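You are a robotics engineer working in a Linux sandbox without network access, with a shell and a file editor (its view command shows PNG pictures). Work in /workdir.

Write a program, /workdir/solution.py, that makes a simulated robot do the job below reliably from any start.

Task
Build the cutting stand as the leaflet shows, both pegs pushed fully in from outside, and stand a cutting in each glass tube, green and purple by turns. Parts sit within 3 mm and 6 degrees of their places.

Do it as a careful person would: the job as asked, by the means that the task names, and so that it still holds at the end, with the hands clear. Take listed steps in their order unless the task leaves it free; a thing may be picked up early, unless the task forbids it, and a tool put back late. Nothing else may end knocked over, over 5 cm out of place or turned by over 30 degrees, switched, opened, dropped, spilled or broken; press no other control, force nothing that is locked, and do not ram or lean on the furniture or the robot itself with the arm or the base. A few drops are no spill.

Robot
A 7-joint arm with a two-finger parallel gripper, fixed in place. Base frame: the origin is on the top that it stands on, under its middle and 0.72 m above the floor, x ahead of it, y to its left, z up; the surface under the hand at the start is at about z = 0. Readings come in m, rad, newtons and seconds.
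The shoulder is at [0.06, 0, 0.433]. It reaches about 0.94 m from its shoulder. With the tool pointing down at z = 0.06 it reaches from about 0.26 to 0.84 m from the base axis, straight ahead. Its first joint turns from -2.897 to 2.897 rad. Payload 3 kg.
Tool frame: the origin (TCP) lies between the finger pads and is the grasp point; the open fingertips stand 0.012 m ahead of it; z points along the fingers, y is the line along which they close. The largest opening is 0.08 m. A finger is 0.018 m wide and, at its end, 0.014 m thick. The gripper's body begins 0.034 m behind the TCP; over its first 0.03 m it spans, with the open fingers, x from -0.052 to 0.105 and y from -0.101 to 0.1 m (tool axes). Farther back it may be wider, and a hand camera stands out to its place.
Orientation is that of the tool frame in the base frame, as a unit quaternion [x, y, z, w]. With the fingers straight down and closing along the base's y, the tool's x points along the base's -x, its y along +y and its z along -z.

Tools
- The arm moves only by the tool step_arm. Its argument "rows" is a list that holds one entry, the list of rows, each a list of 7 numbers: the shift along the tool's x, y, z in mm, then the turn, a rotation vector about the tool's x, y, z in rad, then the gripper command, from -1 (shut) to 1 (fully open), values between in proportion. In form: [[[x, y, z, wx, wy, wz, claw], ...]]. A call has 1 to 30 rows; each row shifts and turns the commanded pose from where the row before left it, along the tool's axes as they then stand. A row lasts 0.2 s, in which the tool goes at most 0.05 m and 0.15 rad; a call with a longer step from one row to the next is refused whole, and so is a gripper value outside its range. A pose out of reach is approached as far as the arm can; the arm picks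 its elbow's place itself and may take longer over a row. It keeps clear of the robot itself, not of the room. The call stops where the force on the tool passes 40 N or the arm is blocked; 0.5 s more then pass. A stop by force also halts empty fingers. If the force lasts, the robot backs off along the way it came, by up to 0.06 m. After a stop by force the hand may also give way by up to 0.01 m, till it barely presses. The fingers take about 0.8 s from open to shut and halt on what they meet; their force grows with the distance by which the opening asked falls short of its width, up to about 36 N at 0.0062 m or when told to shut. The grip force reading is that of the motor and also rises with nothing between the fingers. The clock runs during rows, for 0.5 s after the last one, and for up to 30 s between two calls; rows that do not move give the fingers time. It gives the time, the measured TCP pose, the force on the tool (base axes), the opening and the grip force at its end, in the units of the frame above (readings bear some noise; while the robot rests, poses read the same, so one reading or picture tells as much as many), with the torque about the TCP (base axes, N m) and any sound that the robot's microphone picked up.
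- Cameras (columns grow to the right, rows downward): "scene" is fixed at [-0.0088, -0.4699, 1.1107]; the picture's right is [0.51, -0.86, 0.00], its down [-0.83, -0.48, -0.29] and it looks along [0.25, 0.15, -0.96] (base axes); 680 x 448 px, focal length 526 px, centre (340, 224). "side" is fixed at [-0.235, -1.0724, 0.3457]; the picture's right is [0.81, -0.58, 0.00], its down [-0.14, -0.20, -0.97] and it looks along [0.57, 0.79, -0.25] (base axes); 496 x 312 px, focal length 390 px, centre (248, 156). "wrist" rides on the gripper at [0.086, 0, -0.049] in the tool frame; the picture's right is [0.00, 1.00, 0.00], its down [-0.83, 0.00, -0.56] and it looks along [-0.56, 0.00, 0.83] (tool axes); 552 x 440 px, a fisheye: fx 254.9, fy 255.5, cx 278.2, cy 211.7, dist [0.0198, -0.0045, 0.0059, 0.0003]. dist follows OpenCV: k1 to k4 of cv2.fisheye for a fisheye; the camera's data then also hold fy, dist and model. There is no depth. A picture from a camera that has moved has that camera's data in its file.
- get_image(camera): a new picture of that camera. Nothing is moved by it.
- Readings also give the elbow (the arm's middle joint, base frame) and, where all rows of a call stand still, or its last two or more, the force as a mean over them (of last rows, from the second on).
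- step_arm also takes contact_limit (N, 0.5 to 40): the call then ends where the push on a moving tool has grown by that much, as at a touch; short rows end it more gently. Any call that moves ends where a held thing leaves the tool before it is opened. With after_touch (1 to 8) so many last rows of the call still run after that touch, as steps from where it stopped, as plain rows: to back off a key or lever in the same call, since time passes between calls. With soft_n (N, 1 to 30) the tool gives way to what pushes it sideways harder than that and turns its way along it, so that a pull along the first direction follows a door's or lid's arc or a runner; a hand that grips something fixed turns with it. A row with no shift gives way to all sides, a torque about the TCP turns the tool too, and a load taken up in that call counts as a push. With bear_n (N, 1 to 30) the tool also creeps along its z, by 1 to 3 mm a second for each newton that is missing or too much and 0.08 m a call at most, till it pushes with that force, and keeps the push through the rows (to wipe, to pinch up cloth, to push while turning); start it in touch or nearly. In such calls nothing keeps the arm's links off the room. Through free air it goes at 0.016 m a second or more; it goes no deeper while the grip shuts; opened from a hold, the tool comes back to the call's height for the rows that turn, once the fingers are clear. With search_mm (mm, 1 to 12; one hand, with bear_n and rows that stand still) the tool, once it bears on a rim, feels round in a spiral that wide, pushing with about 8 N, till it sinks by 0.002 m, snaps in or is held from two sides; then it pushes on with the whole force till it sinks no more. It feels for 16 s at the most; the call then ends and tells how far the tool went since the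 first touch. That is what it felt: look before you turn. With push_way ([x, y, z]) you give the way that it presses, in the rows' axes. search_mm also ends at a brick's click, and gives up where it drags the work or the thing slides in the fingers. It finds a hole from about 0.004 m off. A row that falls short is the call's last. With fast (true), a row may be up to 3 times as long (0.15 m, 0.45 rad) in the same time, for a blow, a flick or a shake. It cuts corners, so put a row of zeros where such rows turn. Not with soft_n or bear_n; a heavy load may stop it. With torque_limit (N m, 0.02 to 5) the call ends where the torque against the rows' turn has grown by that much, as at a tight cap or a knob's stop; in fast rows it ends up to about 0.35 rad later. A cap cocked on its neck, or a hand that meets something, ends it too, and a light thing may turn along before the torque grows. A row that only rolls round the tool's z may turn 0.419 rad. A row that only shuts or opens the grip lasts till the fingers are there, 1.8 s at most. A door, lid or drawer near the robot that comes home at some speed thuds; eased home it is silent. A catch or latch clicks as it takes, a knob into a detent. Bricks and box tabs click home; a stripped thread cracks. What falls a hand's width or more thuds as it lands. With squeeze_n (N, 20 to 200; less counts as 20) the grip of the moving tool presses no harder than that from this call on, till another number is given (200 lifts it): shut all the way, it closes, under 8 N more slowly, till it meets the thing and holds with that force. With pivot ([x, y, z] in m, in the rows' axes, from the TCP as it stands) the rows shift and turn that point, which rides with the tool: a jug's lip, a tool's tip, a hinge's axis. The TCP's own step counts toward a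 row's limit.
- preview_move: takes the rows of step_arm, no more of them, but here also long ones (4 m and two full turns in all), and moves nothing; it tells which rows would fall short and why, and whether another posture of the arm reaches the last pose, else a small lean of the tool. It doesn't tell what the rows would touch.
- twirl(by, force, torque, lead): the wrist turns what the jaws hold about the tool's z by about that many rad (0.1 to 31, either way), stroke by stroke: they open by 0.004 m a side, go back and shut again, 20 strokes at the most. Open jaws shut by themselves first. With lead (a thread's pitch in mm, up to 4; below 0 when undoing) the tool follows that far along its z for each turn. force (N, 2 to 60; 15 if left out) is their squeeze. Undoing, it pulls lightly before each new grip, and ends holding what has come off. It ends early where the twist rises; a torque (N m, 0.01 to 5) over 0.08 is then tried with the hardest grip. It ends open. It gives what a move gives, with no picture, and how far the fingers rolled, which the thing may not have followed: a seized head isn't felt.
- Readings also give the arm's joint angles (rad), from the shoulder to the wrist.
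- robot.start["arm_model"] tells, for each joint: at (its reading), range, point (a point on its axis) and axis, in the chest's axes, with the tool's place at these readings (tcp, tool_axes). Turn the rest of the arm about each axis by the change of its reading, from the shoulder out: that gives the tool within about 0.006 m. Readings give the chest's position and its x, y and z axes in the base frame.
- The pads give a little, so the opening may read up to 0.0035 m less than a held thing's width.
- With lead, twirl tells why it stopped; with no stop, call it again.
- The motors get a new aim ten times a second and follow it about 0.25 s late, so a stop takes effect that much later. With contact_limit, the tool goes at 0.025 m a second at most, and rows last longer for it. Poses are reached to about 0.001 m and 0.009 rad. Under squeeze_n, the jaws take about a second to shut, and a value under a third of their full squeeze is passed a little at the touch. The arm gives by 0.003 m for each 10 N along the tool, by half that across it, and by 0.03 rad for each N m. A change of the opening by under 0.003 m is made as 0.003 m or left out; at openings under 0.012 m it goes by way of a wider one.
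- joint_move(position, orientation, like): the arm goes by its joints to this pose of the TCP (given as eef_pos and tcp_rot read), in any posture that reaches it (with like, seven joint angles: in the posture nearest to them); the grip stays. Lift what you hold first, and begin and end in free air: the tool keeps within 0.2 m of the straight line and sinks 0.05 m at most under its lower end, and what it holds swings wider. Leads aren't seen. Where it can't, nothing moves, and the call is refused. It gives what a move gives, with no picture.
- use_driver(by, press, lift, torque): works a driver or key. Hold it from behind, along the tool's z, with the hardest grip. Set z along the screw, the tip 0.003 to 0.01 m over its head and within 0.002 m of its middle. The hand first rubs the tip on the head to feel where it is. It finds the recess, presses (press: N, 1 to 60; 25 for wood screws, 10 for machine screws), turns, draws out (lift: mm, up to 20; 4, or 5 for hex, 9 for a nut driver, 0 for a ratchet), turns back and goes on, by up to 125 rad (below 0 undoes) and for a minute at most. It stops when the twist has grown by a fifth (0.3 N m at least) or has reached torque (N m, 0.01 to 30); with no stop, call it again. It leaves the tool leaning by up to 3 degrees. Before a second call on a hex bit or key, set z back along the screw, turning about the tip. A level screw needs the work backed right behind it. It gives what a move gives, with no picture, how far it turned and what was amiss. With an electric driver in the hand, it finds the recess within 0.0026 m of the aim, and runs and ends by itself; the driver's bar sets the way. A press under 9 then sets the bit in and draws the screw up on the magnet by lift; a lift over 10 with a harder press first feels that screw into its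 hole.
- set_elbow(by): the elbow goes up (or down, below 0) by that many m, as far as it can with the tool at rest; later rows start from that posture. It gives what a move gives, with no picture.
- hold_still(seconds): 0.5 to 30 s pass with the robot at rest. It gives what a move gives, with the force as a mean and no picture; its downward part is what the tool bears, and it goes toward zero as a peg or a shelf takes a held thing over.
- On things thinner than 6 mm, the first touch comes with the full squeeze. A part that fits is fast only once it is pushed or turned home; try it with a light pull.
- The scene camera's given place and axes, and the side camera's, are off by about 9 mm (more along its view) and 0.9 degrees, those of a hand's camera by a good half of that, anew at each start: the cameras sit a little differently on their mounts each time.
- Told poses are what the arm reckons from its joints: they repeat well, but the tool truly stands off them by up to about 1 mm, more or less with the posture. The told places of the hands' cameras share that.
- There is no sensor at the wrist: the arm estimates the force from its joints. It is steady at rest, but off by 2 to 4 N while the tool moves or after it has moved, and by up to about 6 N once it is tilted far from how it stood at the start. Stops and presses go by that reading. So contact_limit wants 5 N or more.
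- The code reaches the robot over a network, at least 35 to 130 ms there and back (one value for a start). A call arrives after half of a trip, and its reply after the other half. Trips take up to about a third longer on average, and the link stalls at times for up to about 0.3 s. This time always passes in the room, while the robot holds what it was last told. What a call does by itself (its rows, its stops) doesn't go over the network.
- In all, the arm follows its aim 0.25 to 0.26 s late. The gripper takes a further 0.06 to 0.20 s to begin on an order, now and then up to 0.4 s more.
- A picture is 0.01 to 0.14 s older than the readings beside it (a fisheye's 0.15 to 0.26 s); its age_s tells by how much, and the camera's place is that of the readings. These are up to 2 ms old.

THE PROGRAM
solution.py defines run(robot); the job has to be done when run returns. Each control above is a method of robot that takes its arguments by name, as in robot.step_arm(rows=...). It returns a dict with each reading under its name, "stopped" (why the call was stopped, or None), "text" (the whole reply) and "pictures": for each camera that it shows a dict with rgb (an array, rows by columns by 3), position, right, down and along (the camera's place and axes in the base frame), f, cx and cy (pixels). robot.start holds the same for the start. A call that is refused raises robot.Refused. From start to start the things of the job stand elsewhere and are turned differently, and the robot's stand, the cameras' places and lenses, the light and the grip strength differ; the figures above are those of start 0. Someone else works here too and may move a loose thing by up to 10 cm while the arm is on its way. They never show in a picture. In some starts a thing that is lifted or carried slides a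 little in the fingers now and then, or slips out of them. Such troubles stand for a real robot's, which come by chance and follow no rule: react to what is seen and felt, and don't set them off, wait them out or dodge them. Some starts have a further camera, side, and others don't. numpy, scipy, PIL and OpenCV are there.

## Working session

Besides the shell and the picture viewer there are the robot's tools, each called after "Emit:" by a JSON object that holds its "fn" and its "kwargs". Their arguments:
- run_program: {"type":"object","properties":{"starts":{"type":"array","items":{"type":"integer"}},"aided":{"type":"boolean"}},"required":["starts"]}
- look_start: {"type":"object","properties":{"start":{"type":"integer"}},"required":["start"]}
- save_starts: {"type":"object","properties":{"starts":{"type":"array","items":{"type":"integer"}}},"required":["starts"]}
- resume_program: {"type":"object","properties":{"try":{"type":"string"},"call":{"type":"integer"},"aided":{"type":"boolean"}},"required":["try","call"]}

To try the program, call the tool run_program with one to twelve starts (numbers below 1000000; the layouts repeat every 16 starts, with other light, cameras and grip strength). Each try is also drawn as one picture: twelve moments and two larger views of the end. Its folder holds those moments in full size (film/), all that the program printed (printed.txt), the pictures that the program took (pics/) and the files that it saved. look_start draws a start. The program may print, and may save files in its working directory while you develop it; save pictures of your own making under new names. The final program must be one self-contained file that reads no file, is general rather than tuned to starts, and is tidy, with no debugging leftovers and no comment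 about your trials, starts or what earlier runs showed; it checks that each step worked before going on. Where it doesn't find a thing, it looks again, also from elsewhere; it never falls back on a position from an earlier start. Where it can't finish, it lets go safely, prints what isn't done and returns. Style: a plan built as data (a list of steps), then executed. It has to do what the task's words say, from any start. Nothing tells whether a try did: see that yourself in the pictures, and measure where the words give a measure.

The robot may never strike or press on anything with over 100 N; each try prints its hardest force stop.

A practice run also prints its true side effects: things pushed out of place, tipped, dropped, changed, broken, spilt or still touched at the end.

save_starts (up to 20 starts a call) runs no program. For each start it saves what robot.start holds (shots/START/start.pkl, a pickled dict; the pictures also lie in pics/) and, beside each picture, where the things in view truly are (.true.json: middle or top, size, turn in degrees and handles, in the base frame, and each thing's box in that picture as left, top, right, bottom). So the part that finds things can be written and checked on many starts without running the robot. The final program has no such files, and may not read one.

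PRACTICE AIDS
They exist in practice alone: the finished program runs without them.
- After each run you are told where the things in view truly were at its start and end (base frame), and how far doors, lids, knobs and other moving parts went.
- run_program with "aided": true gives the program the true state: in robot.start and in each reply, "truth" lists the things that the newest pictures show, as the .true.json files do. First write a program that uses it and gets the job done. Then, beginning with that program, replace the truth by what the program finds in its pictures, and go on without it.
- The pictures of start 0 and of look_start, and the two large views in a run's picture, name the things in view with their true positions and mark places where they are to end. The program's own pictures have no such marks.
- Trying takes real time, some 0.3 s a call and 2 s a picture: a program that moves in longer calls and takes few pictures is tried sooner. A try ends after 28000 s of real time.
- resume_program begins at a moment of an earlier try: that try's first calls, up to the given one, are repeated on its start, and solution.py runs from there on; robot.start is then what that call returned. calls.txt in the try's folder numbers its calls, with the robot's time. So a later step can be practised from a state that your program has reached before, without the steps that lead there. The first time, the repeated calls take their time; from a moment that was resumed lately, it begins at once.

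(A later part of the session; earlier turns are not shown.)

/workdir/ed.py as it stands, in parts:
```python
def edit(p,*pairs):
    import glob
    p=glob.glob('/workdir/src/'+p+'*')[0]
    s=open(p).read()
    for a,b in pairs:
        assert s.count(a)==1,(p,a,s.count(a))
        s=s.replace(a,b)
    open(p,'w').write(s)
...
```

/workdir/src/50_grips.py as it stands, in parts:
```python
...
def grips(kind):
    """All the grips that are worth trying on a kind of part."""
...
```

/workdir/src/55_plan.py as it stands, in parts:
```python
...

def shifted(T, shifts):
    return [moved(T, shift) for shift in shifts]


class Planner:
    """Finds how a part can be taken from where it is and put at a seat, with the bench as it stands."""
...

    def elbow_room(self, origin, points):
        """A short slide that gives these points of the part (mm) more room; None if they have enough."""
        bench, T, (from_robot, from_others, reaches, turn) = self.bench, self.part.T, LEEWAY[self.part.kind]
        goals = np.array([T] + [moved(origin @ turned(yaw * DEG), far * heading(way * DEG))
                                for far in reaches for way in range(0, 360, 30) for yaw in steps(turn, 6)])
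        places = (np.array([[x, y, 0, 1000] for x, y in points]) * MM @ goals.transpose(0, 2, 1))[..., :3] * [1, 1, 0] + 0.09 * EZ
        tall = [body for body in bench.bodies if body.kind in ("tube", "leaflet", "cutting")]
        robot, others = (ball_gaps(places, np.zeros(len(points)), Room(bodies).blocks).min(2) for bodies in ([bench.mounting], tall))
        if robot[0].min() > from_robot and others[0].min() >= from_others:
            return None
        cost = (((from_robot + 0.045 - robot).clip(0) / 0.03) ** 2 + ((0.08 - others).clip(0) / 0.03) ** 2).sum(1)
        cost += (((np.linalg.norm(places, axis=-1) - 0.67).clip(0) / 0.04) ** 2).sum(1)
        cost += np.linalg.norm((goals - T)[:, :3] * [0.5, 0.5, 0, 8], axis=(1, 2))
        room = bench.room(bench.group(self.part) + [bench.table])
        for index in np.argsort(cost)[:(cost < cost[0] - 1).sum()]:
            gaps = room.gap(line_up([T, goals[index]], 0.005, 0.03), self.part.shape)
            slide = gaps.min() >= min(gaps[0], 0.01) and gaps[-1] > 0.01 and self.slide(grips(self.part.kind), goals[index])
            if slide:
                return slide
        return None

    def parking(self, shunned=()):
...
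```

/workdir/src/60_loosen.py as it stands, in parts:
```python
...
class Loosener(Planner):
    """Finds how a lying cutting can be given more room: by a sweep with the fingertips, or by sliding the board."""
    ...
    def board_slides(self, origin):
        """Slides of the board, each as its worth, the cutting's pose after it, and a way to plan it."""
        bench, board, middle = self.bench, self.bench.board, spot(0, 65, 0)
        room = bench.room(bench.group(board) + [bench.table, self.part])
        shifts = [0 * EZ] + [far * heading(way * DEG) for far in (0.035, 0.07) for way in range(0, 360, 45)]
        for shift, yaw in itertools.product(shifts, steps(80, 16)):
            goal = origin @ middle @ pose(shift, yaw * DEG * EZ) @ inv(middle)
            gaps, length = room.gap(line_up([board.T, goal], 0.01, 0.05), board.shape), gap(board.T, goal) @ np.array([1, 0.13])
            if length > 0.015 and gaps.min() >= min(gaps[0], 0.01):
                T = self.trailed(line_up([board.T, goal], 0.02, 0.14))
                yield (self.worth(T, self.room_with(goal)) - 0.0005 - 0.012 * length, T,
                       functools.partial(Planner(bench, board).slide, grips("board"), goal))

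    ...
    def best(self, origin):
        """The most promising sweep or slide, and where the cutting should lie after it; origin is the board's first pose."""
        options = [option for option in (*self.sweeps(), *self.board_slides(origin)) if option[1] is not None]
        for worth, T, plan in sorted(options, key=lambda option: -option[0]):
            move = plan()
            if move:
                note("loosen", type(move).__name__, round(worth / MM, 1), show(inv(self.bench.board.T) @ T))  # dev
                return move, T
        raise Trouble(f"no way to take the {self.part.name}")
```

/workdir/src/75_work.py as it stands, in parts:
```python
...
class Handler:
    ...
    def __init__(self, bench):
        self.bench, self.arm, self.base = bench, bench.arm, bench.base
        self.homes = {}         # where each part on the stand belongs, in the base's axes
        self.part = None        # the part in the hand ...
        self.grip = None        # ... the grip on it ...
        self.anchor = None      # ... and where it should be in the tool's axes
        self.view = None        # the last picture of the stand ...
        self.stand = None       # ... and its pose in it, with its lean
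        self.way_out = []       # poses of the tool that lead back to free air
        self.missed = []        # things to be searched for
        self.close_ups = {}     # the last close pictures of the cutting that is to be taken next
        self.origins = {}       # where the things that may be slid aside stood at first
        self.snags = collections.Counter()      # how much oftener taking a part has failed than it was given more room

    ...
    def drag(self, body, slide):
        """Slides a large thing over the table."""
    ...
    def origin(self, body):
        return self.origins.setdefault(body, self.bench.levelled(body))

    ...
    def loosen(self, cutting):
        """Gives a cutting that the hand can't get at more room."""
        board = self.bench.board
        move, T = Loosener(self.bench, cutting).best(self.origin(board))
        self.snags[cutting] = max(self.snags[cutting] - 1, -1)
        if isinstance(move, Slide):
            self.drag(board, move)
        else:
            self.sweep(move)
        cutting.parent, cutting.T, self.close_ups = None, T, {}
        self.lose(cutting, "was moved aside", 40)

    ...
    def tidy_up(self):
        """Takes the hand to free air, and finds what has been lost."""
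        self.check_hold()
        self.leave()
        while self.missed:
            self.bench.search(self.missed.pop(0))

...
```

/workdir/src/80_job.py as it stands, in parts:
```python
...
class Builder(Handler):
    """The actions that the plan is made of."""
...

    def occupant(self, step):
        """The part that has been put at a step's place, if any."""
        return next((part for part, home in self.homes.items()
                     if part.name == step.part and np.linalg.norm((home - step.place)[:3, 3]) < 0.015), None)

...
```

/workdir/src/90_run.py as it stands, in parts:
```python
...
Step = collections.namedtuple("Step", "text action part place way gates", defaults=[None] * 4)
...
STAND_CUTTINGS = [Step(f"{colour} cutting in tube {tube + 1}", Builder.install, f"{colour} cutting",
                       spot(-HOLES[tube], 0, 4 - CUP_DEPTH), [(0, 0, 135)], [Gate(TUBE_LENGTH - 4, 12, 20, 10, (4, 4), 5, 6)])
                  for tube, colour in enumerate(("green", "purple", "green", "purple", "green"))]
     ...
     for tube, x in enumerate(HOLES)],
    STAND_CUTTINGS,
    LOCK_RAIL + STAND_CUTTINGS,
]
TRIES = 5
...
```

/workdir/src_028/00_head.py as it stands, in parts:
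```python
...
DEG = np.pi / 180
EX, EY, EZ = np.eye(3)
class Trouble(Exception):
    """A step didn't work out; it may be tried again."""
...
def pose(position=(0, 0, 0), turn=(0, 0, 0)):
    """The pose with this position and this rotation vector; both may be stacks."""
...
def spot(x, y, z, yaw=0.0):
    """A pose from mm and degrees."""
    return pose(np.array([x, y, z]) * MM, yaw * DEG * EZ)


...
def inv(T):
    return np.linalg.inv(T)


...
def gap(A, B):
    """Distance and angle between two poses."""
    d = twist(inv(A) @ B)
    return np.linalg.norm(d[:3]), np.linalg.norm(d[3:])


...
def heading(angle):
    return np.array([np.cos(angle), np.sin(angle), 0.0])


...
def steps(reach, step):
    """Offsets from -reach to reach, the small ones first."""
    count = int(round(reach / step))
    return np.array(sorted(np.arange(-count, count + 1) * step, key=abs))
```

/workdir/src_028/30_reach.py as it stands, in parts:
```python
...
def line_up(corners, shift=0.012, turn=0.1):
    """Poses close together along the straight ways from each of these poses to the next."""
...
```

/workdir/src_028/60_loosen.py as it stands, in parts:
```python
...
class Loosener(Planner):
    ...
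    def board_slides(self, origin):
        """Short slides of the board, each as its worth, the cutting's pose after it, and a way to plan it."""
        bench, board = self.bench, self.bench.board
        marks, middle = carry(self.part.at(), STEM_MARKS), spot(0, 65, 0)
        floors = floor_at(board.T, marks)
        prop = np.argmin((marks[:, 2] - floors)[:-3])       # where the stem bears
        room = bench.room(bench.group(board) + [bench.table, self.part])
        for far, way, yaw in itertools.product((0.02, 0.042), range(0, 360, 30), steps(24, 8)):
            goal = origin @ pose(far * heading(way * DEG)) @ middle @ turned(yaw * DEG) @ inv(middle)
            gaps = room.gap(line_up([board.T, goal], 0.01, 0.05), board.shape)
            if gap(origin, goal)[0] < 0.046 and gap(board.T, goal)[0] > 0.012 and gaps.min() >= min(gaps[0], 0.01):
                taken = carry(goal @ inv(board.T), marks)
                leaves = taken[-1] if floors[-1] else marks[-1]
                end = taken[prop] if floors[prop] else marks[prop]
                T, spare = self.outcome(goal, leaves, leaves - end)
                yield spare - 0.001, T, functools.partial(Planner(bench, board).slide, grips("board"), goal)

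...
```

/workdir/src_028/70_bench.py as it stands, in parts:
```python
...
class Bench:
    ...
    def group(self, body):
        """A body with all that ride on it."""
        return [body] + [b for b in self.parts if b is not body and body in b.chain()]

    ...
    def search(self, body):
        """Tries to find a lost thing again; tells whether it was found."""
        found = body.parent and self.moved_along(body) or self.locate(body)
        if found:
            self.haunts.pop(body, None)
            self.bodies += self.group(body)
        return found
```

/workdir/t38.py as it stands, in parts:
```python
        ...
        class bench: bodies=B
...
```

```bash
cd /workdir && cat src/00_head.py src/40_arm.py devtail.py; cat t56.py
```

```text
"""Builds the cutting stand, fills it with glass tubes and stands a cutting in each tube."""
import collections
import contextlib
import copy
import functools
import heapq
import itertools

import cv2
import numpy as np
from scipy.optimize import least_squares
from scipy.spatial.transform import Rotation

MM = 1e-3
DEG = np.pi / 180
EX, EY, EZ = np.eye(3)


class Trouble(Exception):
    """A step didn't work out; it may be tried again."""


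# ---------------------------------------------------------------- poses (4 x 4, metres)

def unit(v):
    v = np.asarray(v, float)
    return v / np.maximum(np.linalg.norm(v, axis=-1, keepdims=True), 1e-12)


def pose(position=(0, 0, 0), turn=(0, 0, 0)):
    """The pose with this position and this rotation vector; both may be stacks."""
    position, turn = np.broadcast_arrays(np.asarray(position, float), np.asarray(turn, float))
    T = np.zeros(position.shape[:-1] + (4, 4))
    T[..., :3, :3] = Rotation.from_rotvec(turn.reshape(-1, 3).copy()).as_matrix().reshape(turn.shape + (3,))
    T[..., :3, 3] = position
    T[..., 3, 3] = 1
    return T


def turned(yaw):
    return pose(turn=np.multiply.outer(yaw, EZ))


def spot(x, y, z, yaw=0.0):
    """A pose from mm and degrees."""
    return pose(np.array([x, y, z]) * MM, yaw * DEG * EZ)


def frame(position, z, x):
    """The pose whose z axis is z and whose x axis is as near to x as can be."""
    z = unit(z)
    x = unit(x - z * np.dot(x, z))
    T = np.eye(4)
    T[:3] = np.column_stack([x, np.cross(z, x), z, position])
    return T


def inv(T):
    return np.linalg.inv(T)


def moved(T, shift):
    """The pose T, shifted in the base's axes."""
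    T = T.copy()
    T[..., :3, 3] += shift
    return T


def carry(T, points):
    return np.asarray(points) @ T[:3, :3].T + T[:3, 3]


def twist(T):
    """Shift and rotation vector of a pose, as six numbers."""
    return np.concatenate([T[:3, 3], Rotation.from_matrix(T[:3, :3]).as_rotvec()])


def gap(A, B):
    """Distance and angle between two poses."""
    d = twist(inv(A) @ B)
    return np.linalg.norm(d[:3]), np.linalg.norm(d[3:])


def blend(A, B, share):
    d = twist(inv(A) @ B)
    return A @ pose(np.multiply.outer(share, d[:3]), np.multiply.outer(share, d[3:]))


def heading(angle):
    return np.array([np.cos(angle), np.sin(angle), 0.0])


def yaw_of(T):
    return np.arctan2(T[1, 0], T[0, 0])


def steps(reach, step):
    """Offsets from -reach to reach, the small ones first."""
    count = int(round(reach / step))
    return np.array(sorted(np.arange(-count, count + 1) * step, key=abs))


# ---------------------------------------------------------------- driving the arm

WIDEST = 0.08
ROW_TIME = 0.2


class Arm:
    """The robot's controls, in terms of poses in the base frame."""

    def __init__(self, robot):
        self.robot = robot
        self.mishaps = (Trouble, robot.Refused, ValueError, LookupError)       # what may end a step early
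        self.hand = Body("hand", None)
        self.mounts = collections.defaultdict(Mount)
        self._note(robot.start)
        self.aim = self.T       # the commanded pose, from which the next rows go on
        self.opening = min(self.width, WIDEST)
        self.first = {name: self._view(name, picture) for name, picture in robot.start["pictures"].items()}
        self.at_rest = True

    @property
    def T(self):
        return self.hand.T

    def _note(self, reply):
        self.hand.T = pose(reply["eef_pos"])
        self.hand.T[:3, :3] = Rotation.from_quat(reply["tcp_rot"]).as_matrix()
        self.q, self.stopped = np.array(reply["joint angles"], float), reply.get("stopped")
        self.width, self.squeeze = reply["width"], reply["grasp_force"]
        self.force = np.array(reply["force"], float)  # dev
        self.hand.shape = hand_shape(round(self.width, 3))
        self.at_rest = False

    def _view(self, camera, picture):
        return View(picture, self.mounts[camera], self.T, round(self.width, 3))

    def _send(self, moves, **options):
        claw = float(np.clip(2 * self.opening / WIDEST - 1, -1, 1))
        rows = [[float(v) for v in move * [1e3, 1e3, 1e3, 1, 1, 1]] + [claw] for move in moves]
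        self._note(self.robot.step_arm(rows=[rows], **options))

    def _arrived(self, aim):
        """Notes the commanded pose, unless the tool has stayed far from it."""
        distance, angle = gap(self.T, aim)
        near = distance < 0.005 and angle < 0.04
        self.aim = aim if near else self.T
        return near

    def glide(self, corners, speed=0.06, touch=None, rest=False, **options):
        """Goes straight from pose to pose; touch (N) ends it at a contact. Tells whether it got there."""
        way = [self.aim] + list(corners)
        poses = line_up(way, speed * ROW_TIME, 0.06)
        moves = [twist(move) for move in inv(poses[:-1]) @ poses[1:]] + [np.zeros(6)] * (2 if rest else 0)
        if touch:
            options["contact_limit"] = touch
        for some in np.array_split(np.array(moves), -(-len(moves) // 30)):
            self._send(some, **options)
            if self.stopped:
                poses = line_up(way, 0.0003, 0.003)
                self._arrived(poses[np.argmin(((poses - self.T)[:, :3] ** 2 @ [0.01, 0.01, 0.01, 1]).sum(1))])
                return False
        self.at_rest = rest
        return self._arrived(way[-1])

    def land(self, T, tip, axis, tolerances):
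        """Goes to T, and comes at it anew along an axis till a tip is as near to its place as the tolerances ask.

        tip is in the tool's axes; each tolerance is a direction, divided by the miss that is allowed along it.
        """
        way = [T]
        for _ in range(8):
            self.aim = blend(self.aim, self.T, 0.4)
            if not self.glide(way, touch=10, rest=True):
                return False
            note("      land", (carry(self.T, tip) - carry(T, tip)) @ tolerances.T)  # dev
            if np.linalg.norm(tolerances @ (carry(self.T, tip) - carry(T, tip))) < 1:
                break
            way = [moved(T, 0.002 * axis), T]
        return True

    def feel(self, way):
        """Presses the held thing along a way and feels round for a hole, till it sinks no more."""
        self._send(np.zeros((2, 6)), bear_n=8, search_mm=4, push_way=(way @ self.T[:3, :3]).tolist())
        self.aim = self.T

    def wipe(self, stroke):
        """Goes along a stroke with the fingertips bearing lightly on what is under them."""
        count = int(np.linalg.norm(stroke) / 0.003) + 1
        move = np.append(stroke @ self.T[:3, :3] / count, np.zeros(3))
        self._send([0 * move] * 4 + [move] * count, bear_n=5)
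        self.aim = self.T

    def jaws(self, opening, squeeze=None):
        self.opening = min(opening, WIDEST)
        self._send(np.zeros((3, 6)), **({"squeeze_n": squeeze} if squeeze else {}))
        self.at_rest = True

    def swing(self, q):
        """Goes by its joints to this posture, in halves if the robot won't do it at once. Tells whether it got there."""
        T = forward(q)[0]
        try:
            self._note(self.robot.joint_move(position=T[:3, 3].tolist(), like=q.tolist(),
                                             orientation=Rotation.from_matrix(T[:3, :3]).as_quat().tolist()))
        except self.robot.Refused:
            return np.abs(q - self.q).max() > 0.6 and self.swing((self.q + q) / 2) and self.swing(q)
        self._arrived(T)
        return not self.stopped

    def look(self, camera="wrist"):
        if not self.at_rest:
            self._send(np.zeros((1, 6)))
            self.at_rest = True
        view = self._view(camera, self.robot.get_image(camera=camera)["pictures"][camera])
        self.hand.T = view.tool
        return view


# dev recorder
import pickle as _pickle, time as _time, traceback as _tb
np.set_printoptions(precision=2, suppress=True, linewidth=200)
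_S = {'n': 0, 'bench': None, 't': 0}
import builtins as _bi, warnings as _w; _w.simplefilter("ignore", UserWarning)
def _log(*a):
    with open('log.txt', 'a') as f: _bi.print(*a, file=f)
_OUT = []
def print(*a):
    _log('!!', *a); _OUT.append(' '.join(map(str, a)))
def show(T): return np.concatenate([T[:3, 3] * 1000, Rotation.from_matrix(T[:3, :3]).as_euler('xyz', degrees=True)]).round(2)
def _state(bench):
    every = list(dict.fromkeys(bench.bodies + bench.parts)); w = _S.get('worker')
    return dict(known=[b in bench.bodies for b in every], homes=[(every.index(b), T) for b, T in w.homes.items()], opening=bench.arm.opening,
                grip=None if w.grip is None else tuple(w.grip), anchor=w.anchor, way_out=w.way_out, step=_S.get('step'), aim=bench.arm.aim,
                bodies=[(b.name, b.kind, b.colour, b.at().copy(), b.T.copy(), b.parent.name if b.parent else None) for b in every],
                mounts={k: m.T.copy() for k, m in bench.arm.mounts.items()}, tool=bench.arm.T.copy())
def note(*a):
    _log(f'[{_S["n"]}]', *a)
    if _S['bench'] is not None:
        with open('notes.pkl', 'ab') as f: _pickle.dump((_S['n'], str(a[0]), _state(_S['bench'])), f)
_CAP = 14
def checkpoint(worker, step):
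    if len(_OUT) > _CAP: raise RuntimeError('cap')
    _S['bench'] = worker.bench; _S['worker'] = worker; _S['step'] = [(i, j) for i, st in enumerate(PLAN) for j, x in enumerate(st) if x is step][0]
    note('=== step', step[0], 't', _S['t'], 'cpu', round(_time.process_time()))
class _Rec:
    def __init__(s, r):
        s.r, s.start, s.Refused, s.f = r, r.start, r.Refused, open('rec.pkl', 'wb')
        _pickle.dump(('start', {}, dict(r.start)), s.f)
    def __getattr__(s, name):
        def call(**kw):
            _S['n'] += 1
            try:
                out = getattr(s.r, name)(**kw)
            except s.Refused as e:
                _pickle.dump((name, kw, str(e)), s.f); s.f.flush(); _log(f'  [{_S["n"]}] REFUSED {name}: {e}'); raise
            _pickle.dump((name, kw, dict(out)), s.f); s.f.flush()
            _S['t'] = out.get('time_s', _S['t'])
            if name != 'get_image' and out.get('stopped'): _log(f'  [{_S["n"]}] STOP {out["stopped"].replace("stopped in ", "").replace(": the force on the tool changed by as much as was asked; the commanded pose now lies on the row" + chr(39) + "s line, as far along as the tool got", " touch")} F={out.get("force")}')
            if name != 'get_image' and 'sound' in out.get('text', ''): _log(f'  [{_S["n"]}]', [l for l in out['text'].split('\n') if 'sound' in l])
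            return out
        return call
_run = run
def run(robot):
    t = _time.time()
    try:
        _run(_Rec(robot))
    except Exception:
        print(_tb.format_exc())
    _bi.print(len(_OUT), 'messages; last:', ' | '.join(x[-400:] if 'Traceback' in x else x[:90] for x in _OUT[-2:]), 'real', round(_time.time() - t))
from t24 import *
import dev, warnings; warnings.simplefilter('ignore')
run=sys.argv[1]
L,N=run_data(run)
ns=[int(a) for a in sys.argv[2:]] or [x[0] for x in N if x[1]=='loosen'][:1]
for n in ns:
    w=bench_at(run,n); b=w.bench; st=[x for x in N if x[0]<=n][-1][2]['step']; step=PLAN[st[0]][st[1]]
    seat=seat_of(step,'cutting',b.base.T); org=b.levelled(b.board)
    c=[p for p in b.parts if p.name==step.part and p not in w.homes and p in b.bodies][0]
    for k in range(4):
        t=time.time(); take,direct=w.choose([c],seat)
        print(run,n,(carry(inv(b.board.T)@c.at(),[[0,0,0],[0,0,.13]])*1e3).round().ravel(),direct,take and (round(take.cost,1),show(take.grip.T)[2]),round(time.time()-t,1))
        if take: break
        t=time.time(); lo=Loosener(b,c); move,T=lo.best(org)
        if isinstance(move,Slide): b.board.T=move.goal; print('   slide',show(inv(org@spot(0,65,0))@move.goal@spot(0,65,0))[[0,1,5]],end=' ')
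        else: print('   sweep',move.rolls,((move.tools[2]-move.tools[1])[:3,3]*1e3).round(),end=' ')
        c.parent,c.T=None,T
        print('worth',round(lo.worth(T,b.room([c]))*1e3,1),round(time.time()-t,1),'s')
```

```bash
cd /workdir && cat > e1.py <<'EOF'
from ed import edit,between
edit('55',
('''        room = bench.room(bench.group(self.part) + [bench.table])
        for index in np.argsort(cost)[:(cost < cost[0] - 1).sum()]:
            gaps = room.gap(line_up([T, goals[index]], 0.005, 0.03), self.part.shape)
            slide = gaps.min() >= min(gaps[0], 0.01) and gaps[-1] > 0.01 and self.slide(grips(self.part.kind), goals[index])
            if slide:
                return slide
        return None
''','''        return self.free_slide(goals[np.argsort(cost)[:(cost < cost[0] - 1).sum()]])

    def way_back(self, origin):
        """A slide that takes the board back to its first pose, or else nearer to it; None if it is near enough."""
        def strayed(T):
            return np.linalg.norm(gap(origin @ BOARD_MIDDLE, T @ BOARD_MIDDLE) / np.array([0.03, 18 * DEG]))

        now = strayed(self.part.T)
        goals = [origin @ BOARD_MIDDLE @ pose(far * heading(way * DEG), yaw * DEG * EZ) @ inv(BOARD_MIDDLE)
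                 for far in (0, 0.012, 0.024, 0.04, 0.06) for way in range(0, 360, 30 if far else 360) for yaw in steps(60, 7.5)]
        return None if now < 1 else self.free_slide(sorted((T for T in goals if strayed(T) < now - 0.4), key=strayed))
'''),
('''    def elbow_room(self, origin, points):''','''    def free_slide(self, goals):
        """The slide to the first of these goals that the part gets to without running into anything; or None."""
        room = self.bench.room(self.bench.group(self.part) + [self.bench.table])
        for goal in goals:
            gaps = room.gap(line_up([self.part.T, goal], 0.005, 0.03), self.part.shape)
            slide = gaps.min() >= min(gaps[0], 0.01) and gaps[-1] > 0.01 and self.slide(grips(self.part.kind), goal)
            if slide:
                return slide
        return None

    def elbow_room(self, origin, points):'''),
('''

def shifted(T, shifts):''','''BOARD_MIDDLE = spot(0, 65, 0)


def shifted(T, shifts):'''))
edit('60',
('''        bench, board, middle = self.bench, self.bench.board, spot(0, 65, 0)
''','''        bench, board = self.bench, self.bench.board
'''),
('''origin @ middle @ pose(shift, yaw * DEG * EZ) @ inv(middle)''','''origin @ BOARD_MIDDLE @ pose(shift, yaw * DEG * EZ) @ inv(BOARD_MIDDLE)'''),
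('''        """The most promising sweep or slide, and where the cutting should lie after it; origin is the board's first pose."""''',
 '''        """The most promising sweep or slide, its worth and the cutting's pose after it; origin is the board's first pose."""'''),
('''                return move, T
''','''                return move, worth, T
'''))
edit('75',
('''        """Gives a cutting that the hand can't get at more room."""
        board = self.bench.board
        move, T = Loosener(self.bench, cutting).best(self.origin(board))
''','''        """Gives a cutting that the hand can't get at more room. If that looks hard, the other cuttings go first."""
        board = self.bench.board
        move, worth, T = Loosener(self.bench, cutting).best(self.origin(board))
        others = [part for part in self.bench.parts if part.kind == "cutting" and part.name != cutting.name and part not in self.homes]
        if worth < 0 and others and cutting not in self.put_off:
            self.put_off.add(cutting)
            raise Trouble(f"the {cutting.name} is hard to get at")
'''),
('''        self.snags = ''','''        self.put_off = set()    # the cuttings that have been left for later
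        self.snags = '''))
edit('80',
('''    def occupant(self, step):''','''    def put_back(self, step):
        """Slides the board back if it has been moved far."""
        board = self.bench.board
        for _ in range(4):
            self.tidy_up()
            if board not in self.bench.bodies and not self.bench.search(board):
                raise Trouble("the board is nowhere to be seen")
            slide = Planner(self.bench, board).way_back(self.origin(board))
            if slide is None:
                return
            self.drag(board, slide)
        raise Trouble("the board doesn't go back")

    def occupant(self, step):'''))
edit('90',
('''    STAND_CUTTINGS,
    LOCK''','''    STAND_CUTTINGS,
    [Step("board back in its place", Builder.put_back)],
    LOCK'''))
EOF
./py e1.py && sed -i 's/move,T=lo.best(org)/move,_,T=lo.best(org)/' t56.py && ./build.sh && sed -n 1,14p src/55_plan.py && cat t24.py && (for a in "028_start10 577" "028_start15 598" 028_start6 028_start11 028_start13; do ./py t56.py $a > "/tmp/o_${a%% *}.txt" 2>&1 & done; wait; cat /tmp/o_028_*.txt); nproc
```

```text
2874 solution.py


# ---------------------------------------------------------------- ways to take a part and to put it

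Take = collections.namedtuple("Take", "part grip approach lift q cost")
Put = collections.namedtuple("Put", "goal way retreat q cost")
Slide = collections.namedtuple("Slide", "grip goal q cost")
Seat = collections.namedtuple("Seat", "goals way")      # goals(grip) gives the part's poses and their costs
# How near to the robot and to tall things the stand and the tray may be left, and how far they may be slid and turned.
LEEWAY = {"base": (0.105, 0.05, (0.02, 0.042, 0.065, 0.09), 36), "tray": (0.078, 0.0, (0.02, 0.042), 24)}
BOARD_MIDDLE = spot(0, 65, 0)


def shifted(T, shifts):
from dev import *
def bench_at(run,n):
    L,N=run_data(run); st=[x for x in N if x[0]<=n][-1][2]
    m=n
    while isinstance(L[m][2],str) or 'eef_pos' not in L[m][2]: m-=1
    class R: start=dict(L[m][2]); Refused=Trouble
    R.start['pictures']=L[0][2]['pictures']
    arm=Arm(R); arm.first={c:View(p,arm.mounts[c],toolof(L[0][2]),.08) for c,p in L[0][2]['pictures'].items()}
    bench=Bench(arm); w=Builder(bench)
    for k,T in st['mounts'].items(): arm.mounts[k].T=T
    pool=[bench.board,bench.tray,bench.base,bench.leaflet,bench.counter]+bench.parts+bench.bodies
    by={'hand':arm.hand,'board':bench.board,'tray':bench.tray,'base':bench.base,None:None}
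    every=[]; bench.bodies=[]
    for (name,kind,col,W,T,par),known in zip(st['bodies'],st['known']):
        c=[b for b in pool if b.name==name]
        if c: b=c[0]; pool.remove(b)
        else: b=Body(name,cutting_shape(),kind=kind,colour=col); bench.parts.append(b)
        b.T,b.parent=T,by[par]; every.append(b)
        if known: bench.bodies.append(b)
        if par=='hand': w.part=b
    arm.opening=st['opening']; w.anchor=st['anchor']; w.way_out=st['way_out']
    if st['grip']: w.grip=Grip(*st['grip'])
    for k,T in st['homes']: w.homes[every[k]]=T
    return w
if __name__=='__main__':
    w=bench_at('013_start4',574); b=w.bench; L,_=run_data('013_start4')
    for n in range(568,575): print(n,show(toolof(L[n][2])),np.array(L[n][2]['joint angles']),L[n][2]['stopped'])
    q=np.array(L[569][2]['joint angles']); room=b.room(); loads=b.loads()
    print(show(forward(q)[0]), room.arm_gap(q[None],loads), room.load_gap(forward(q[None])[0],loads))
    step=PLAN[5][3]; put=w.plan_put(seat_of(step,'tube',b.base.T)); print(put.q, show(forward(put.q)[0]))
    print(room.arm_gap(put.q[None],loads), room.load_gap(forward(put.q[None])[0],loads))
    print(list(itertools.islice(room.routes(q,put.q,loads),2)))
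028_start10 577 [171. 173.   1. 114.  58.  20.] False None 0.5
   slide [-49.5 -49.5  -0. ] worth -4.7 1.3 s
028_start10 577 [189. 169.   2. 117.  61.  20.] False None 0.7
   slide [-35.  -0.  16.] worth -3.4 2.3 s
028_start10 577 [246. 105.   2. 125.  60.  20.] False None 0.5
   slide [-70.  -0.  16.] worth 1.9 0.9 s
028_start10 577 [253.  89.   2. 128.  59.  20.] True (np.float64(10.9), np.float64(76.35)) 0.4
028_start11 528 [  2.  42.  10. 132.  36.  17.] False None 1.0
   slide [-35.  -0.  16.] worth -0.4 6.5 s
028_start11 528 [ 53.  76.  10. 154.  -6.  13.] False (np.float64(13.6), np.float64(32.65)) 1.0
028_start13 510 [169. 174.   0. 104.  63.  19.] False None 0.7
   slide [  0. -35.  48.] worth 2.1 2.7 s
028_start13 510 [243.  39.   2. 115.  56.  20.] True (np.float64(9.3), np.float64(90.35)) 0.7
028_start15 598 [102. 250.   8. 152. 131.  14.] False None 0.5
   slide [-24.75 -24.75  -0.  ] worth 3.2 6.6 s
028_start15 598 [ 79. 243.   8. 173. 153.  13.] False (np.float64(8.2), np.float64(19.25)) 1.4
028_start6 426 [  6.  41.  12. 131.  78.  13.] False None 0.9
   sweep True [-24.  -8.   0.] worth -0.0 3.7 s
028_start6 426 [  3.  56.  10. 131.  80.  13.] False (np.float64(14.5), np.float64(27.87)) 0.8
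2
```

Emit:
{"fn": "run_program", "kwargs": {"starts": [26,31,19,18,22,27,29,23]}}

```text
start 26: the program ran to its end; ended at 1228 s after 658 calls; force stops 0; side effects: none; picture: runs/030_start26/film.png
truly, at the start (base frame, m): cutting stand base middle [0.4, -0.342, 0.011], turned 3.0 degrees; stand end middle [0.195, -0.185, 0.067], turned 0.0 degrees; cross peg middle [0.194, -0.382, 0.015], turned -150.0 degrees; stand end middle [0.195, -0.265, 0.067], turned 0.0 degrees; cross peg middle [0.194, -0.337, 0.015], turned -150.0 degrees; lower rail middle [0.105, -0.27, 0.02], turned 90.0 degrees; top rail middle [0.018, -0.27, 0.02], turned 90.0 degrees; glass tube middle [0.654, -0.341, 0.066], turned 2.0 degrees; mint cutting middle [0.609, -0.167, 0.013], turned -121.0 degrees; glass tube middle [0.704, -0.339, 0.066], turned 2.0 degrees; inch plant cutting middle [0.79, -0.117, 0.01], turned -73.0 degrees; glass tube middle [0.754, -0.337, 0.066], turned 2.0 degrees; mint cutting middle [0.699, -0.222, 0.086], turned 2.0 degrees; glass tube middle [0.804, -0.335, 0.066], turned 2.0 degrees; inch plant cutting middle [0.886, -0.23, 0.013], turned -45.0 degrees; glass tube middle [0.853, -0.333, 0.066], turned 2.0 degrees
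truly, at the end (base frame, m): cutting stand base middle [0.399, -0.343, 0.011], turned 4.0 degrees; stand end middle [0.281, -0.352, 0.063], turned 4.0 degrees; cross peg middle [0.278, -0.352, 0.106], turned -176.0 degrees; stand end middle [0.517, -0.336, 0.063], turned -176.0 degrees; cross peg middle [0.519, -0.336, 0.106], turned 6.0 degrees; lower rail middle [0.399, -0.344, 0.051], turned -176.0 degrees; top rail middle [0.399, -0.344, 0.093], turned -176.0 degrees; glass tube middle [0.478, -0.338, 0.075], turned 169.0 degrees; mint cutting middle [0.323, -0.352, 0.102], turned 28.0 degrees; glass tube middle [0.398, -0.344, 0.075], turned -117.0 degrees; inch plant cutting middle [0.436, -0.343, 0.102], turned 5.0 degrees; glass tube middle [0.438, -0.341, 0.075], turned 18.0 degrees; mint cutting middle [0.476, -0.334, 0.102], turned 79.0 degrees; glass tube middle [0.358, -0.346, 0.075], turned 50.0 degrees; inch plant cutting middle [0.362, -0.345, 0.102], turned 87.0 degrees; glass tube middle [0.32, -0.35, 0.075], turned 69.0 degrees
2 messages; last: green cutting in tube 5: the green cutting isn't where it was | The stand is built, with a cutting in each tube. real 1430

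start 31: the program ran to its end; ended at 1431 s after 811 calls; force stops 1, the hardest at 40 N; side effects: none; picture: runs/030_start31/film.png
truly, at the start (base frame, m): cutting stand base middle [0.213, -0.325, 0.011], turned -74.0 degrees; stand end middle [0.353, -0.068, 0.067], turned -91.0 degrees; cross peg middle [0.156, -0.064, 0.015], turned 119.0 degrees; stand end middle [0.273, -0.067, 0.067], turned -91.0 degrees; cross peg middle [0.201, -0.065, 0.015], turned 119.0 degrees; lower rail middle [0.269, 0.023, 0.02], turned -1.0 degrees; top rail middle [0.27, 0.11, 0.02], turned -1.0 degrees; glass tube middle [0.215, -0.54, 0.066], turned -90.0 degrees; mint cutting middle [0.37, -0.472, 0.013], turned 176.0 degrees; glass tube middle [0.215, -0.59, 0.066], turned -90.0 degrees; inch plant cutting middle [0.332, -0.69, 0.086], turned -90.0 degrees; glass tube middle [0.215, -0.64, 0.066], turned -90.0 degrees; mint cutting middle [0.462, -0.597, 0.014], turned 11.0 degrees; glass tube middle [0.215, -0.69, 0.066], turned -90.0 degrees; inch plant cutting middle [0.394, -0.772, 0.012], turned -85.0 degrees; glass tube middle [0.215, -0.74, 0.066], turned -90.0 degrees
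truly, at the end (base frame, m): cutting stand base middle [0.236, -0.279, 0.011], turned -110.0 degrees; stand end middle [0.196, -0.389, 0.063], turned 70.0 degrees; cross peg middle [0.195, -0.392, 0.106], turned 74.0 degrees; stand end middle [0.276, -0.167, 0.063], turned -110.0 degrees; cross peg middle [0.277, -0.165, 0.106], turned 69.0 degrees; lower rail middle [0.236, -0.279, 0.051], turned -110.0 degrees; top rail middle [0.236, -0.279, 0.093], turned -110.0 degrees; glass tube middle [0.236, -0.278, 0.075], turned 144.0 degrees; mint cutting middle [0.268, -0.201, 0.102], turned -97.0 degrees; glass tube middle [0.263, -0.203, 0.075], turned -64.0 degrees; inch plant cutting middle [0.222, -0.313, 0.102], turned -148.0 degrees; glass tube middle [0.222, -0.316, 0.075], turned -79.0 degrees; mint cutting middle [0.209, -0.351, 0.102], turned -123.0 degrees; glass tube middle [0.25, -0.241, 0.075], turned 69.0 degrees; inch plant cutting middle [0.249, -0.238, 0.102], turned -175.0 degrees; glass tube middle [0.209, -0.354, 0.075], turned -109.0 degrees
2 messages; last: peg fully in its end: the peg wasn't caught | The stand is built, with a cutting in each tube. real 1715

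start 19: the program ran to its end; ended at 2732 s after 1485 calls; force stops 0; side effects: none; picture: runs/030_start19/film.png
truly, at the start (base frame, m): cutting stand base middle [0.35, 0.313, 0.011], turned 85.0 degrees; stand end middle [0.223, 0.087, 0.067], turned 91.0 degrees; cross peg middle [0.42, 0.088, 0.015], turned -60.0 degrees; stand end middle [0.303, 0.088, 0.067], turned 91.0 degrees; cross peg middle [0.375, 0.088, 0.015], turned -60.0 degrees; lower rail middle [0.309, -0.002, 0.02], turned -179.0 degrees; top rail middle [0.31, -0.089, 0.02], turned -179.0 degrees; glass tube middle [0.335, 0.54, 0.066], turned 90.0 degrees; mint cutting middle [0.212, 0.497, 0.011], turned 85.0 degrees; glass tube middle [0.335, 0.59, 0.066], turned 90.0 degrees; inch plant cutting middle [0.218, 0.692, 0.086], turned 94.0 degrees; glass tube middle [0.335, 0.64, 0.066], turned 90.0 degrees; mint cutting middle [0.194, 0.625, 0.05], turned -165.0 degrees; glass tube middle [0.335, 0.69, 0.066], turned 90.0 degrees; inch plant cutting middle [0.14, 0.829, 0.008], turned -63.0 degrees; glass tube middle [0.335, 0.74, 0.066], turned 90.0 degrees
truly, at the end (base frame, m): cutting stand base middle [0.35, 0.314, 0.011], turned 85.0 degrees; stand end middle [0.339, 0.196, 0.063], turned 85.0 degrees; cross peg middle [0.339, 0.194, 0.106], turned -98.0 degrees; stand end middle [0.36, 0.431, 0.063], turned 85.0 degrees; cross peg middle [0.36, 0.433, 0.106], turned -98.0 degrees; lower rail middle [0.35, 0.313, 0.051], turned -95.0 degrees; top rail middle [0.35, 0.313, 0.093], turned -95.0 degrees; glass tube middle [0.353, 0.353, 0.075], turned -35.0 degrees; mint cutting middle [0.337, 0.233, 0.102], turned 119.0 degrees; glass tube middle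 [0.356, 0.393, 0.075], turned -169.0 degrees; inch plant cutting middle [0.35, 0.356, 0.102], turned 120.0 degrees; glass tube middle [0.346, 0.274, 0.075], turned 25.0 degrees; mint cutting middle [0.362, 0.391, 0.102], turned -104.0 degrees; glass tube middle [0.349, 0.313, 0.075], turned 56.0 degrees; inch plant cutting middle [0.343, 0.275, 0.102], turned -156.0 degrees; glass tube middle [0.342, 0.234, 0.075], turned 25.0 degrees
6 messages; last: green cutting in tube 3: the green cutting can't be brought to its place | Not done: green cutting in tube 3; board back in its place real 2987

start 18: the program ran to its end; ended at 1387 s after 753 calls; force stops 0; side effects: none; picture: runs/030_start18/film.png
truly, at the start (base frame, m): cutting stand base middle [0.241, -0.281, 0.011], turned -89.0 degrees; stand end middle [0.365, -0.058, 0.067], turned -88.0 degrees; cross peg middle [0.168, -0.065, 0.015], turned 122.0 degrees; stand end middle [0.285, -0.061, 0.067], turned -88.0 degrees; cross peg middle [0.213, -0.063, 0.015], turned 122.0 degrees; lower rail middle [0.277, 0.028, 0.02], turned 2.0 degrees; top rail middle [0.273, 0.115, 0.02], turned 2.0 degrees; glass tube middle [0.22, -0.56, 0.066], turned -93.0 degrees; mint cutting middle [0.308, -0.546, 0.013], turned 121.0 degrees; glass tube middle [0.217, -0.61, 0.066], turned -93.0 degrees; inch plant cutting middle [0.28, -0.743, 0.012], turned -5.0 degrees; glass tube middle [0.214, -0.66, 0.066], turned -93.0 degrees; mint cutting middle [0.334, -0.617, 0.086], turned -93.0 degrees; glass tube middle [0.211, -0.71, 0.066], turned -93.0 degrees; inch plant cutting middle [0.383, -0.792, 0.013], turned 152.0 degrees; glass tube middle [0.208, -0.76, 0.066], turned -93.0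 degrees
truly, at the end (base frame, m): cutting stand base middle [0.26, -0.282, 0.011], turned -100.0 degrees; stand end middle [0.239, -0.398, 0.063], turned 80.0 degrees; cross peg middle [0.239, -0.401, 0.106], turned -100.0 degrees; stand end middle [0.28, -0.166, 0.063], turned -100.0 degrees; cross peg middle [0.281, -0.164, 0.106], turned -92.0 degrees; lower rail middle [0.26, -0.282, 0.051], turned -100.0 degrees; top rail middle [0.26, -0.282, 0.093], turned -100.0 degrees; glass tube middle [0.267, -0.242, 0.075], turned -163.0 degrees; mint cutting middle [0.271, -0.203, 0.102], turned -118.0 degrees; glass tube middle [0.26, -0.281, 0.075], turned -116.0 degrees; inch plant cutting middle [0.255, -0.323, 0.102], turned -7.0 degrees; glass tube middle [0.252, -0.321, 0.075], turned -39.0 degrees; mint cutting middle [0.248, -0.363, 0.102], turned 108.0 degrees; glass tube middle [0.246, -0.36, 0.075], turned 141.0 degrees; inch plant cutting middle [0.267, -0.246, 0.102], turned -108.0 degrees; glass tube middle [0.274, -0.203, 0.075], turned 140.0 degrees
2 messages; last: purple cutting in tube 2: the purple cutting is hard to get at | The stand is built, with a cutting in each tube. real 1682

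start 22: the program ran to its end; ended at 1833 s after 971 calls; force stops 0; side effects: none; picture: runs/030_start22/film.png
truly, at the start (base frame, m): cutting stand base middle [0.314, 0.353, 0.011], turned 82.0 degrees; stand end middle [0.196, 0.102, 0.067], turned 94.0 degrees; cross peg middle [0.392, 0.113, 0.015], turned -57.0 degrees; stand end middle [0.275, 0.107, 0.067], turned 94.0 degrees; cross peg middle [0.347, 0.11, 0.015], turned -57.0 degrees; lower rail middle [0.286, 0.017, 0.02], turned -176.0 degrees; top rail middle [0.291, -0.07, 0.02], turned -176.0 degrees; glass tube middle [0.338, 0.603, 0.066], turned 91.0 degrees; mint cutting middle [0.192, 0.564, 0.013], turned 66.0 degrees; glass tube middle [0.337, 0.653, 0.066], turned 91.0 degrees; inch plant cutting middle [0.269, 0.783, 0.012], turned -165.0 degrees; glass tube middle [0.336, 0.703, 0.066], turned 91.0 degrees; mint cutting middle [0.071, 0.669, 0.013], turned -105.0 degrees; glass tube middle [0.335, 0.753, 0.066], turned 91.0 degrees; inch plant cutting middle [0.131, 0.83, 0.008], turned -52.0 degrees; glass tube middle [0.334, 0.803, 0.066], turned 91.0 degrees
truly, at the end (base frame, m): cutting stand base middle [0.315, 0.361, 0.011], turned 82.0 degrees; stand end middle [0.298, 0.245, 0.063], turned 82.0 degrees; cross peg middle [0.298, 0.242, 0.106], turned -97.0 degrees; stand end middle [0.332, 0.479, 0.063], turned 82.0 degrees; cross peg middle [0.332, 0.481, 0.106], turned 82.0 degrees; lower rail middle [0.315, 0.362, 0.051], turned -98.0 degrees; top rail middle [0.315, 0.362, 0.093], turned -98.0 degrees; glass tube middle [0.32, 0.401, 0.075], turned -34.0 degrees; mint cutting middle [0.302, 0.279, 0.102], turned -166.0 degrees; glass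 tube middle [0.326, 0.441, 0.075], turned 38.0 degrees; inch plant cutting middle [0.317, 0.399, 0.102], turned -174.0 degrees; glass tube middle [0.309, 0.322, 0.075], turned 141.0 degrees; mint cutting middle [0.318, 0.362, 0.102], turned 138.0 degrees; glass tube middle [0.314, 0.362, 0.075], turned -128.0 degrees; inch plant cutting middle [0.309, 0.318, 0.102], turned 157.0 degrees; glass tube middle [0.303, 0.282, 0.075], turned 96.0 degrees
5 messages; last: purple cutting in tube 2: the purple cutting doesn't go all the way down | The stand is built, with a cutting in each tube. real 2239

start 27: the program ran to its end; ended at 828 s after 457 calls; force stops 0; side effects: none; picture: runs/030_start27/film.png
truly, at the start (base frame, m): cutting stand base middle [0.319, 0.381, 0.011], turned 86.0 degrees; stand end middle [0.198, 0.142, 0.067], turned 85.0 degrees; cross peg middle [0.394, 0.122, 0.015], turned -66.0 degrees; stand end middle [0.278, 0.134, 0.067], turned 85.0 degrees; cross peg middle [0.35, 0.126, 0.015], turned -66.0 degrees; lower rail middle [0.274, 0.044, 0.02], turned 175.0 degrees; top rail middle [0.266, -0.043, 0.02], turned 175.0 degrees; glass tube middle [0.336, 0.591, 0.066], turned 92.0 degrees; mint cutting middle [0.219, 0.587, 0.086], turned 92.0 degrees; glass tube middle [0.334, 0.641, 0.066], turned 92.0 degrees; inch plant cutting middle [0.213, 0.736, 0.086], turned 92.0 degrees; glass tube middle [0.332, 0.691, 0.066], turned 92.0 degrees; mint cutting middle [0.217, 0.637, 0.086], turned 92.0 degrees; glass tube middle [0.33, 0.741, 0.066], turned 92.0 degrees; inch plant cutting middle [0.291, 0.772, 0.012], turned 177.0 degrees; glass tube middle [0.329, 0.791, 0.066], turned 92.0 degrees
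truly, at the end (base frame, m): cutting stand base middle [0.313, 0.356, 0.011], turned 105.0 degrees; stand end middle [0.342, 0.241, 0.063], turned 105.0 degrees; cross peg middle [0.343, 0.238, 0.106], turned -73.0 degrees; stand end middle [0.282, 0.47, 0.063], turned 105.0 degrees; cross peg middle [0.282, 0.471, 0.106], turned 76.0 degrees; lower rail middle [0.312, 0.355, 0.051], turned -75.0 degrees; top rail middle [0.312, 0.355, 0.093], turned -75.0 degrees; glass tube middle [0.303, 0.394, 0.075], turned 44.0 degrees; mint cutting middle [0.219, 0.587, 0.086], turned 92.0 degrees; glass tube middle [0.292, 0.432, 0.075], turned 111.0 degrees; inch plant cutting middle [0.213, 0.736, 0.086], turned 92.0 degrees; glass tube middle [0.332, 0.69, 0.066], turned 94.0 degrees; mint cutting middle [0.217, 0.637, 0.086], turned 92.0 degrees; glass tube middle [0.322, 0.316, 0.075], turned 14.0 degrees; inch plant cutting middle [0.291, 0.772, 0.012], turned 177.0 degrees; glass tube middle [0.332, 0.278, 0.075], turned 134.0 degrees
6 messages; last: tube 3 in the stand: no way to take the tube | Not done: tube 3 in the stand; green cutting in tube 1; purple cutting in tube 2; green cu real 1091

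start 29: the program ran to its end; ended at 1655 s after 884 calls; force stops 0; side effects: none; picture: runs/030_start29/film.png
truly, at the start (base frame, m): cutting stand base middle [0.341, 0.35, 0.011], turned 90.0 degrees; stand end middle [0.194, 0.112, 0.067], turned 93.0 degrees; cross peg middle [0.391, 0.121, 0.015], turned -58.0 degrees; stand end middle [0.274, 0.116, 0.067], turned 93.0 degrees; cross peg middle [0.346, 0.118, 0.015], turned -58.0 degrees; lower rail middle [0.283, 0.026, 0.02], turned -177.0 degrees; top rail middle [0.287, -0.061, 0.02], turned -177.0 degrees; glass tube middle [0.335, 0.59, 0.066], turned 90.0 degrees; mint cutting middle [0.242, 0.573, 0.013], turned -23.0 degrees; glass tube middle [0.335, 0.64, 0.066], turned 90.0 degrees; inch plant cutting middle [0.127, 0.76, 0.012], turned -166.0 degrees; glass tube middle [0.335, 0.69, 0.066], turned 90.0 degrees; mint cutting middle [0.131, 0.606, 0.014], turned -19.0 degrees; glass tube middle [0.335, 0.74, 0.066], turned 90.0 degrees; inch plant cutting middle [0.23, 0.819, 0.013], turned 39.0 degrees; glass tube middle [0.335, 0.79, 0.066], turned 90.0 degrees
truly, at the end (base frame, m): cutting stand base middle [0.341, 0.336, 0.011], turned 89.0 degrees; stand end middle [0.339, 0.218, 0.063], turned 89.0 degrees; cross peg middle [0.339, 0.216, 0.106], turned -92.0 degrees; stand end middle [0.343, 0.454, 0.063], turned 89.0 degrees; cross peg middle [0.343, 0.457, 0.106], turned 91.0 degrees; lower rail middle [0.341, 0.336, 0.051], turned -91.0 degrees; top rail middle [0.341, 0.337, 0.093], turned -91.0 degrees; glass tube middle [0.342, 0.376, 0.075], turned -62.0 degrees; mint cutting middle [0.342, 0.413, 0.102], turned -81.0 degrees; glass tube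 middle [0.341, 0.336, 0.075], turned 133.0 degrees; inch plant cutting middle [0.34, 0.3, 0.102], turned 51.0 degrees; glass tube middle [0.342, 0.417, 0.075], turned -165.0 degrees; mint cutting middle [0.342, 0.26, 0.102], turned -79.0 degrees; glass tube middle [0.34, 0.296, 0.075], turned 76.0 degrees; inch plant cutting middle [0.523, 0.282, 0.008], turned -75.0 degrees; glass tube middle [0.339, 0.257, 0.075], turned -71.0 degrees
7 messages; last: purple cutting in tube 2: the purple cutting doesn't go all the way down | Not done: purple cutting in tube 2; board back in its place real 2086

start 23: the program ran to its end; ended at 1194 s after 651 calls; force stops 0; side effects: none; picture: runs/030_start23/film.png
truly, at the start (base frame, m): cutting stand base middle [0.346, 0.053, 0.011], turned -139.0 degrees; stand end middle [0.613, 0.14, 0.067], turned -137.0 degrees; cross peg middle [0.48, 0.286, 0.015], turned 72.0 degrees; stand end middle [0.559, 0.199, 0.067], turned -137.0 degrees; cross peg middle [0.511, 0.252, 0.015], turned 72.0 degrees; lower rail middle [0.621, 0.264, 0.02], turned -47.0 degrees; top rail middle [0.685, 0.323, 0.02], turned -47.0 degrees; glass tube middle [0.194, -0.12, 0.066], turned -135.0 degrees; mint cutting middle [0.36, -0.255, 0.013], turned -139.0 degrees; glass tube middle [0.158, -0.156, 0.066], turned -135.0 degrees; inch plant cutting middle [0.171, -0.309, 0.086], turned -135.0 degrees; glass tube middle [0.123, -0.191, 0.066], turned -135.0 degrees; mint cutting middle [0.305, -0.313, 0.013], turned 174.0 degrees; glass tube middle [0.088, -0.226, 0.066], turned -135.0 degrees; inch plant cutting middle [0.1, -0.327, 0.013], turned 129.0 degrees; glass tube middle [0.053, -0.262, 0.066], turned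 -135.0 degrees
truly, at the end (base frame, m): cutting stand base middle [0.351, 0.022, 0.011], turned -115.0 degrees; stand end middle [0.402, 0.128, 0.063], turned -115.0 degrees; cross peg middle [0.3, -0.088, 0.106], turned -115.0 degrees; stand end middle [0.301, -0.085, 0.063], turned -115.0 degrees; cross peg middle [0.403, 0.131, 0.106], turned -118.0 degrees; lower rail middle [0.352, 0.021, 0.051], turned 65.0 degrees; top rail middle [0.352, 0.021, 0.093], turned 65.0 degrees; glass tube middle [0.369, 0.056, 0.075], turned -99.0 degrees; mint cutting middle [0.321, -0.053, 0.102], turned -15.0 degrees; glass tube middle [0.318, -0.052, 0.075], turned -175.0 degrees; inch plant cutting middle [0.367, 0.058, 0.102], turned -99.0 degrees; glass tube middle [0.335, -0.016, 0.075], turned -146.0 degrees; mint cutting middle [0.356, 0.021, 0.102], turned -148.0 degrees; glass tube middle [0.385, 0.093, 0.075], turned 96.0 degrees; inch plant cutting middle [0.33, -0.017, 0.102], turned 139.0 degrees; glass tube middle [0.351, 0.021, 0.075], turned -11.0 degrees
1 messages; last: The stand is built, with a cutting in each tube. real 1423
```

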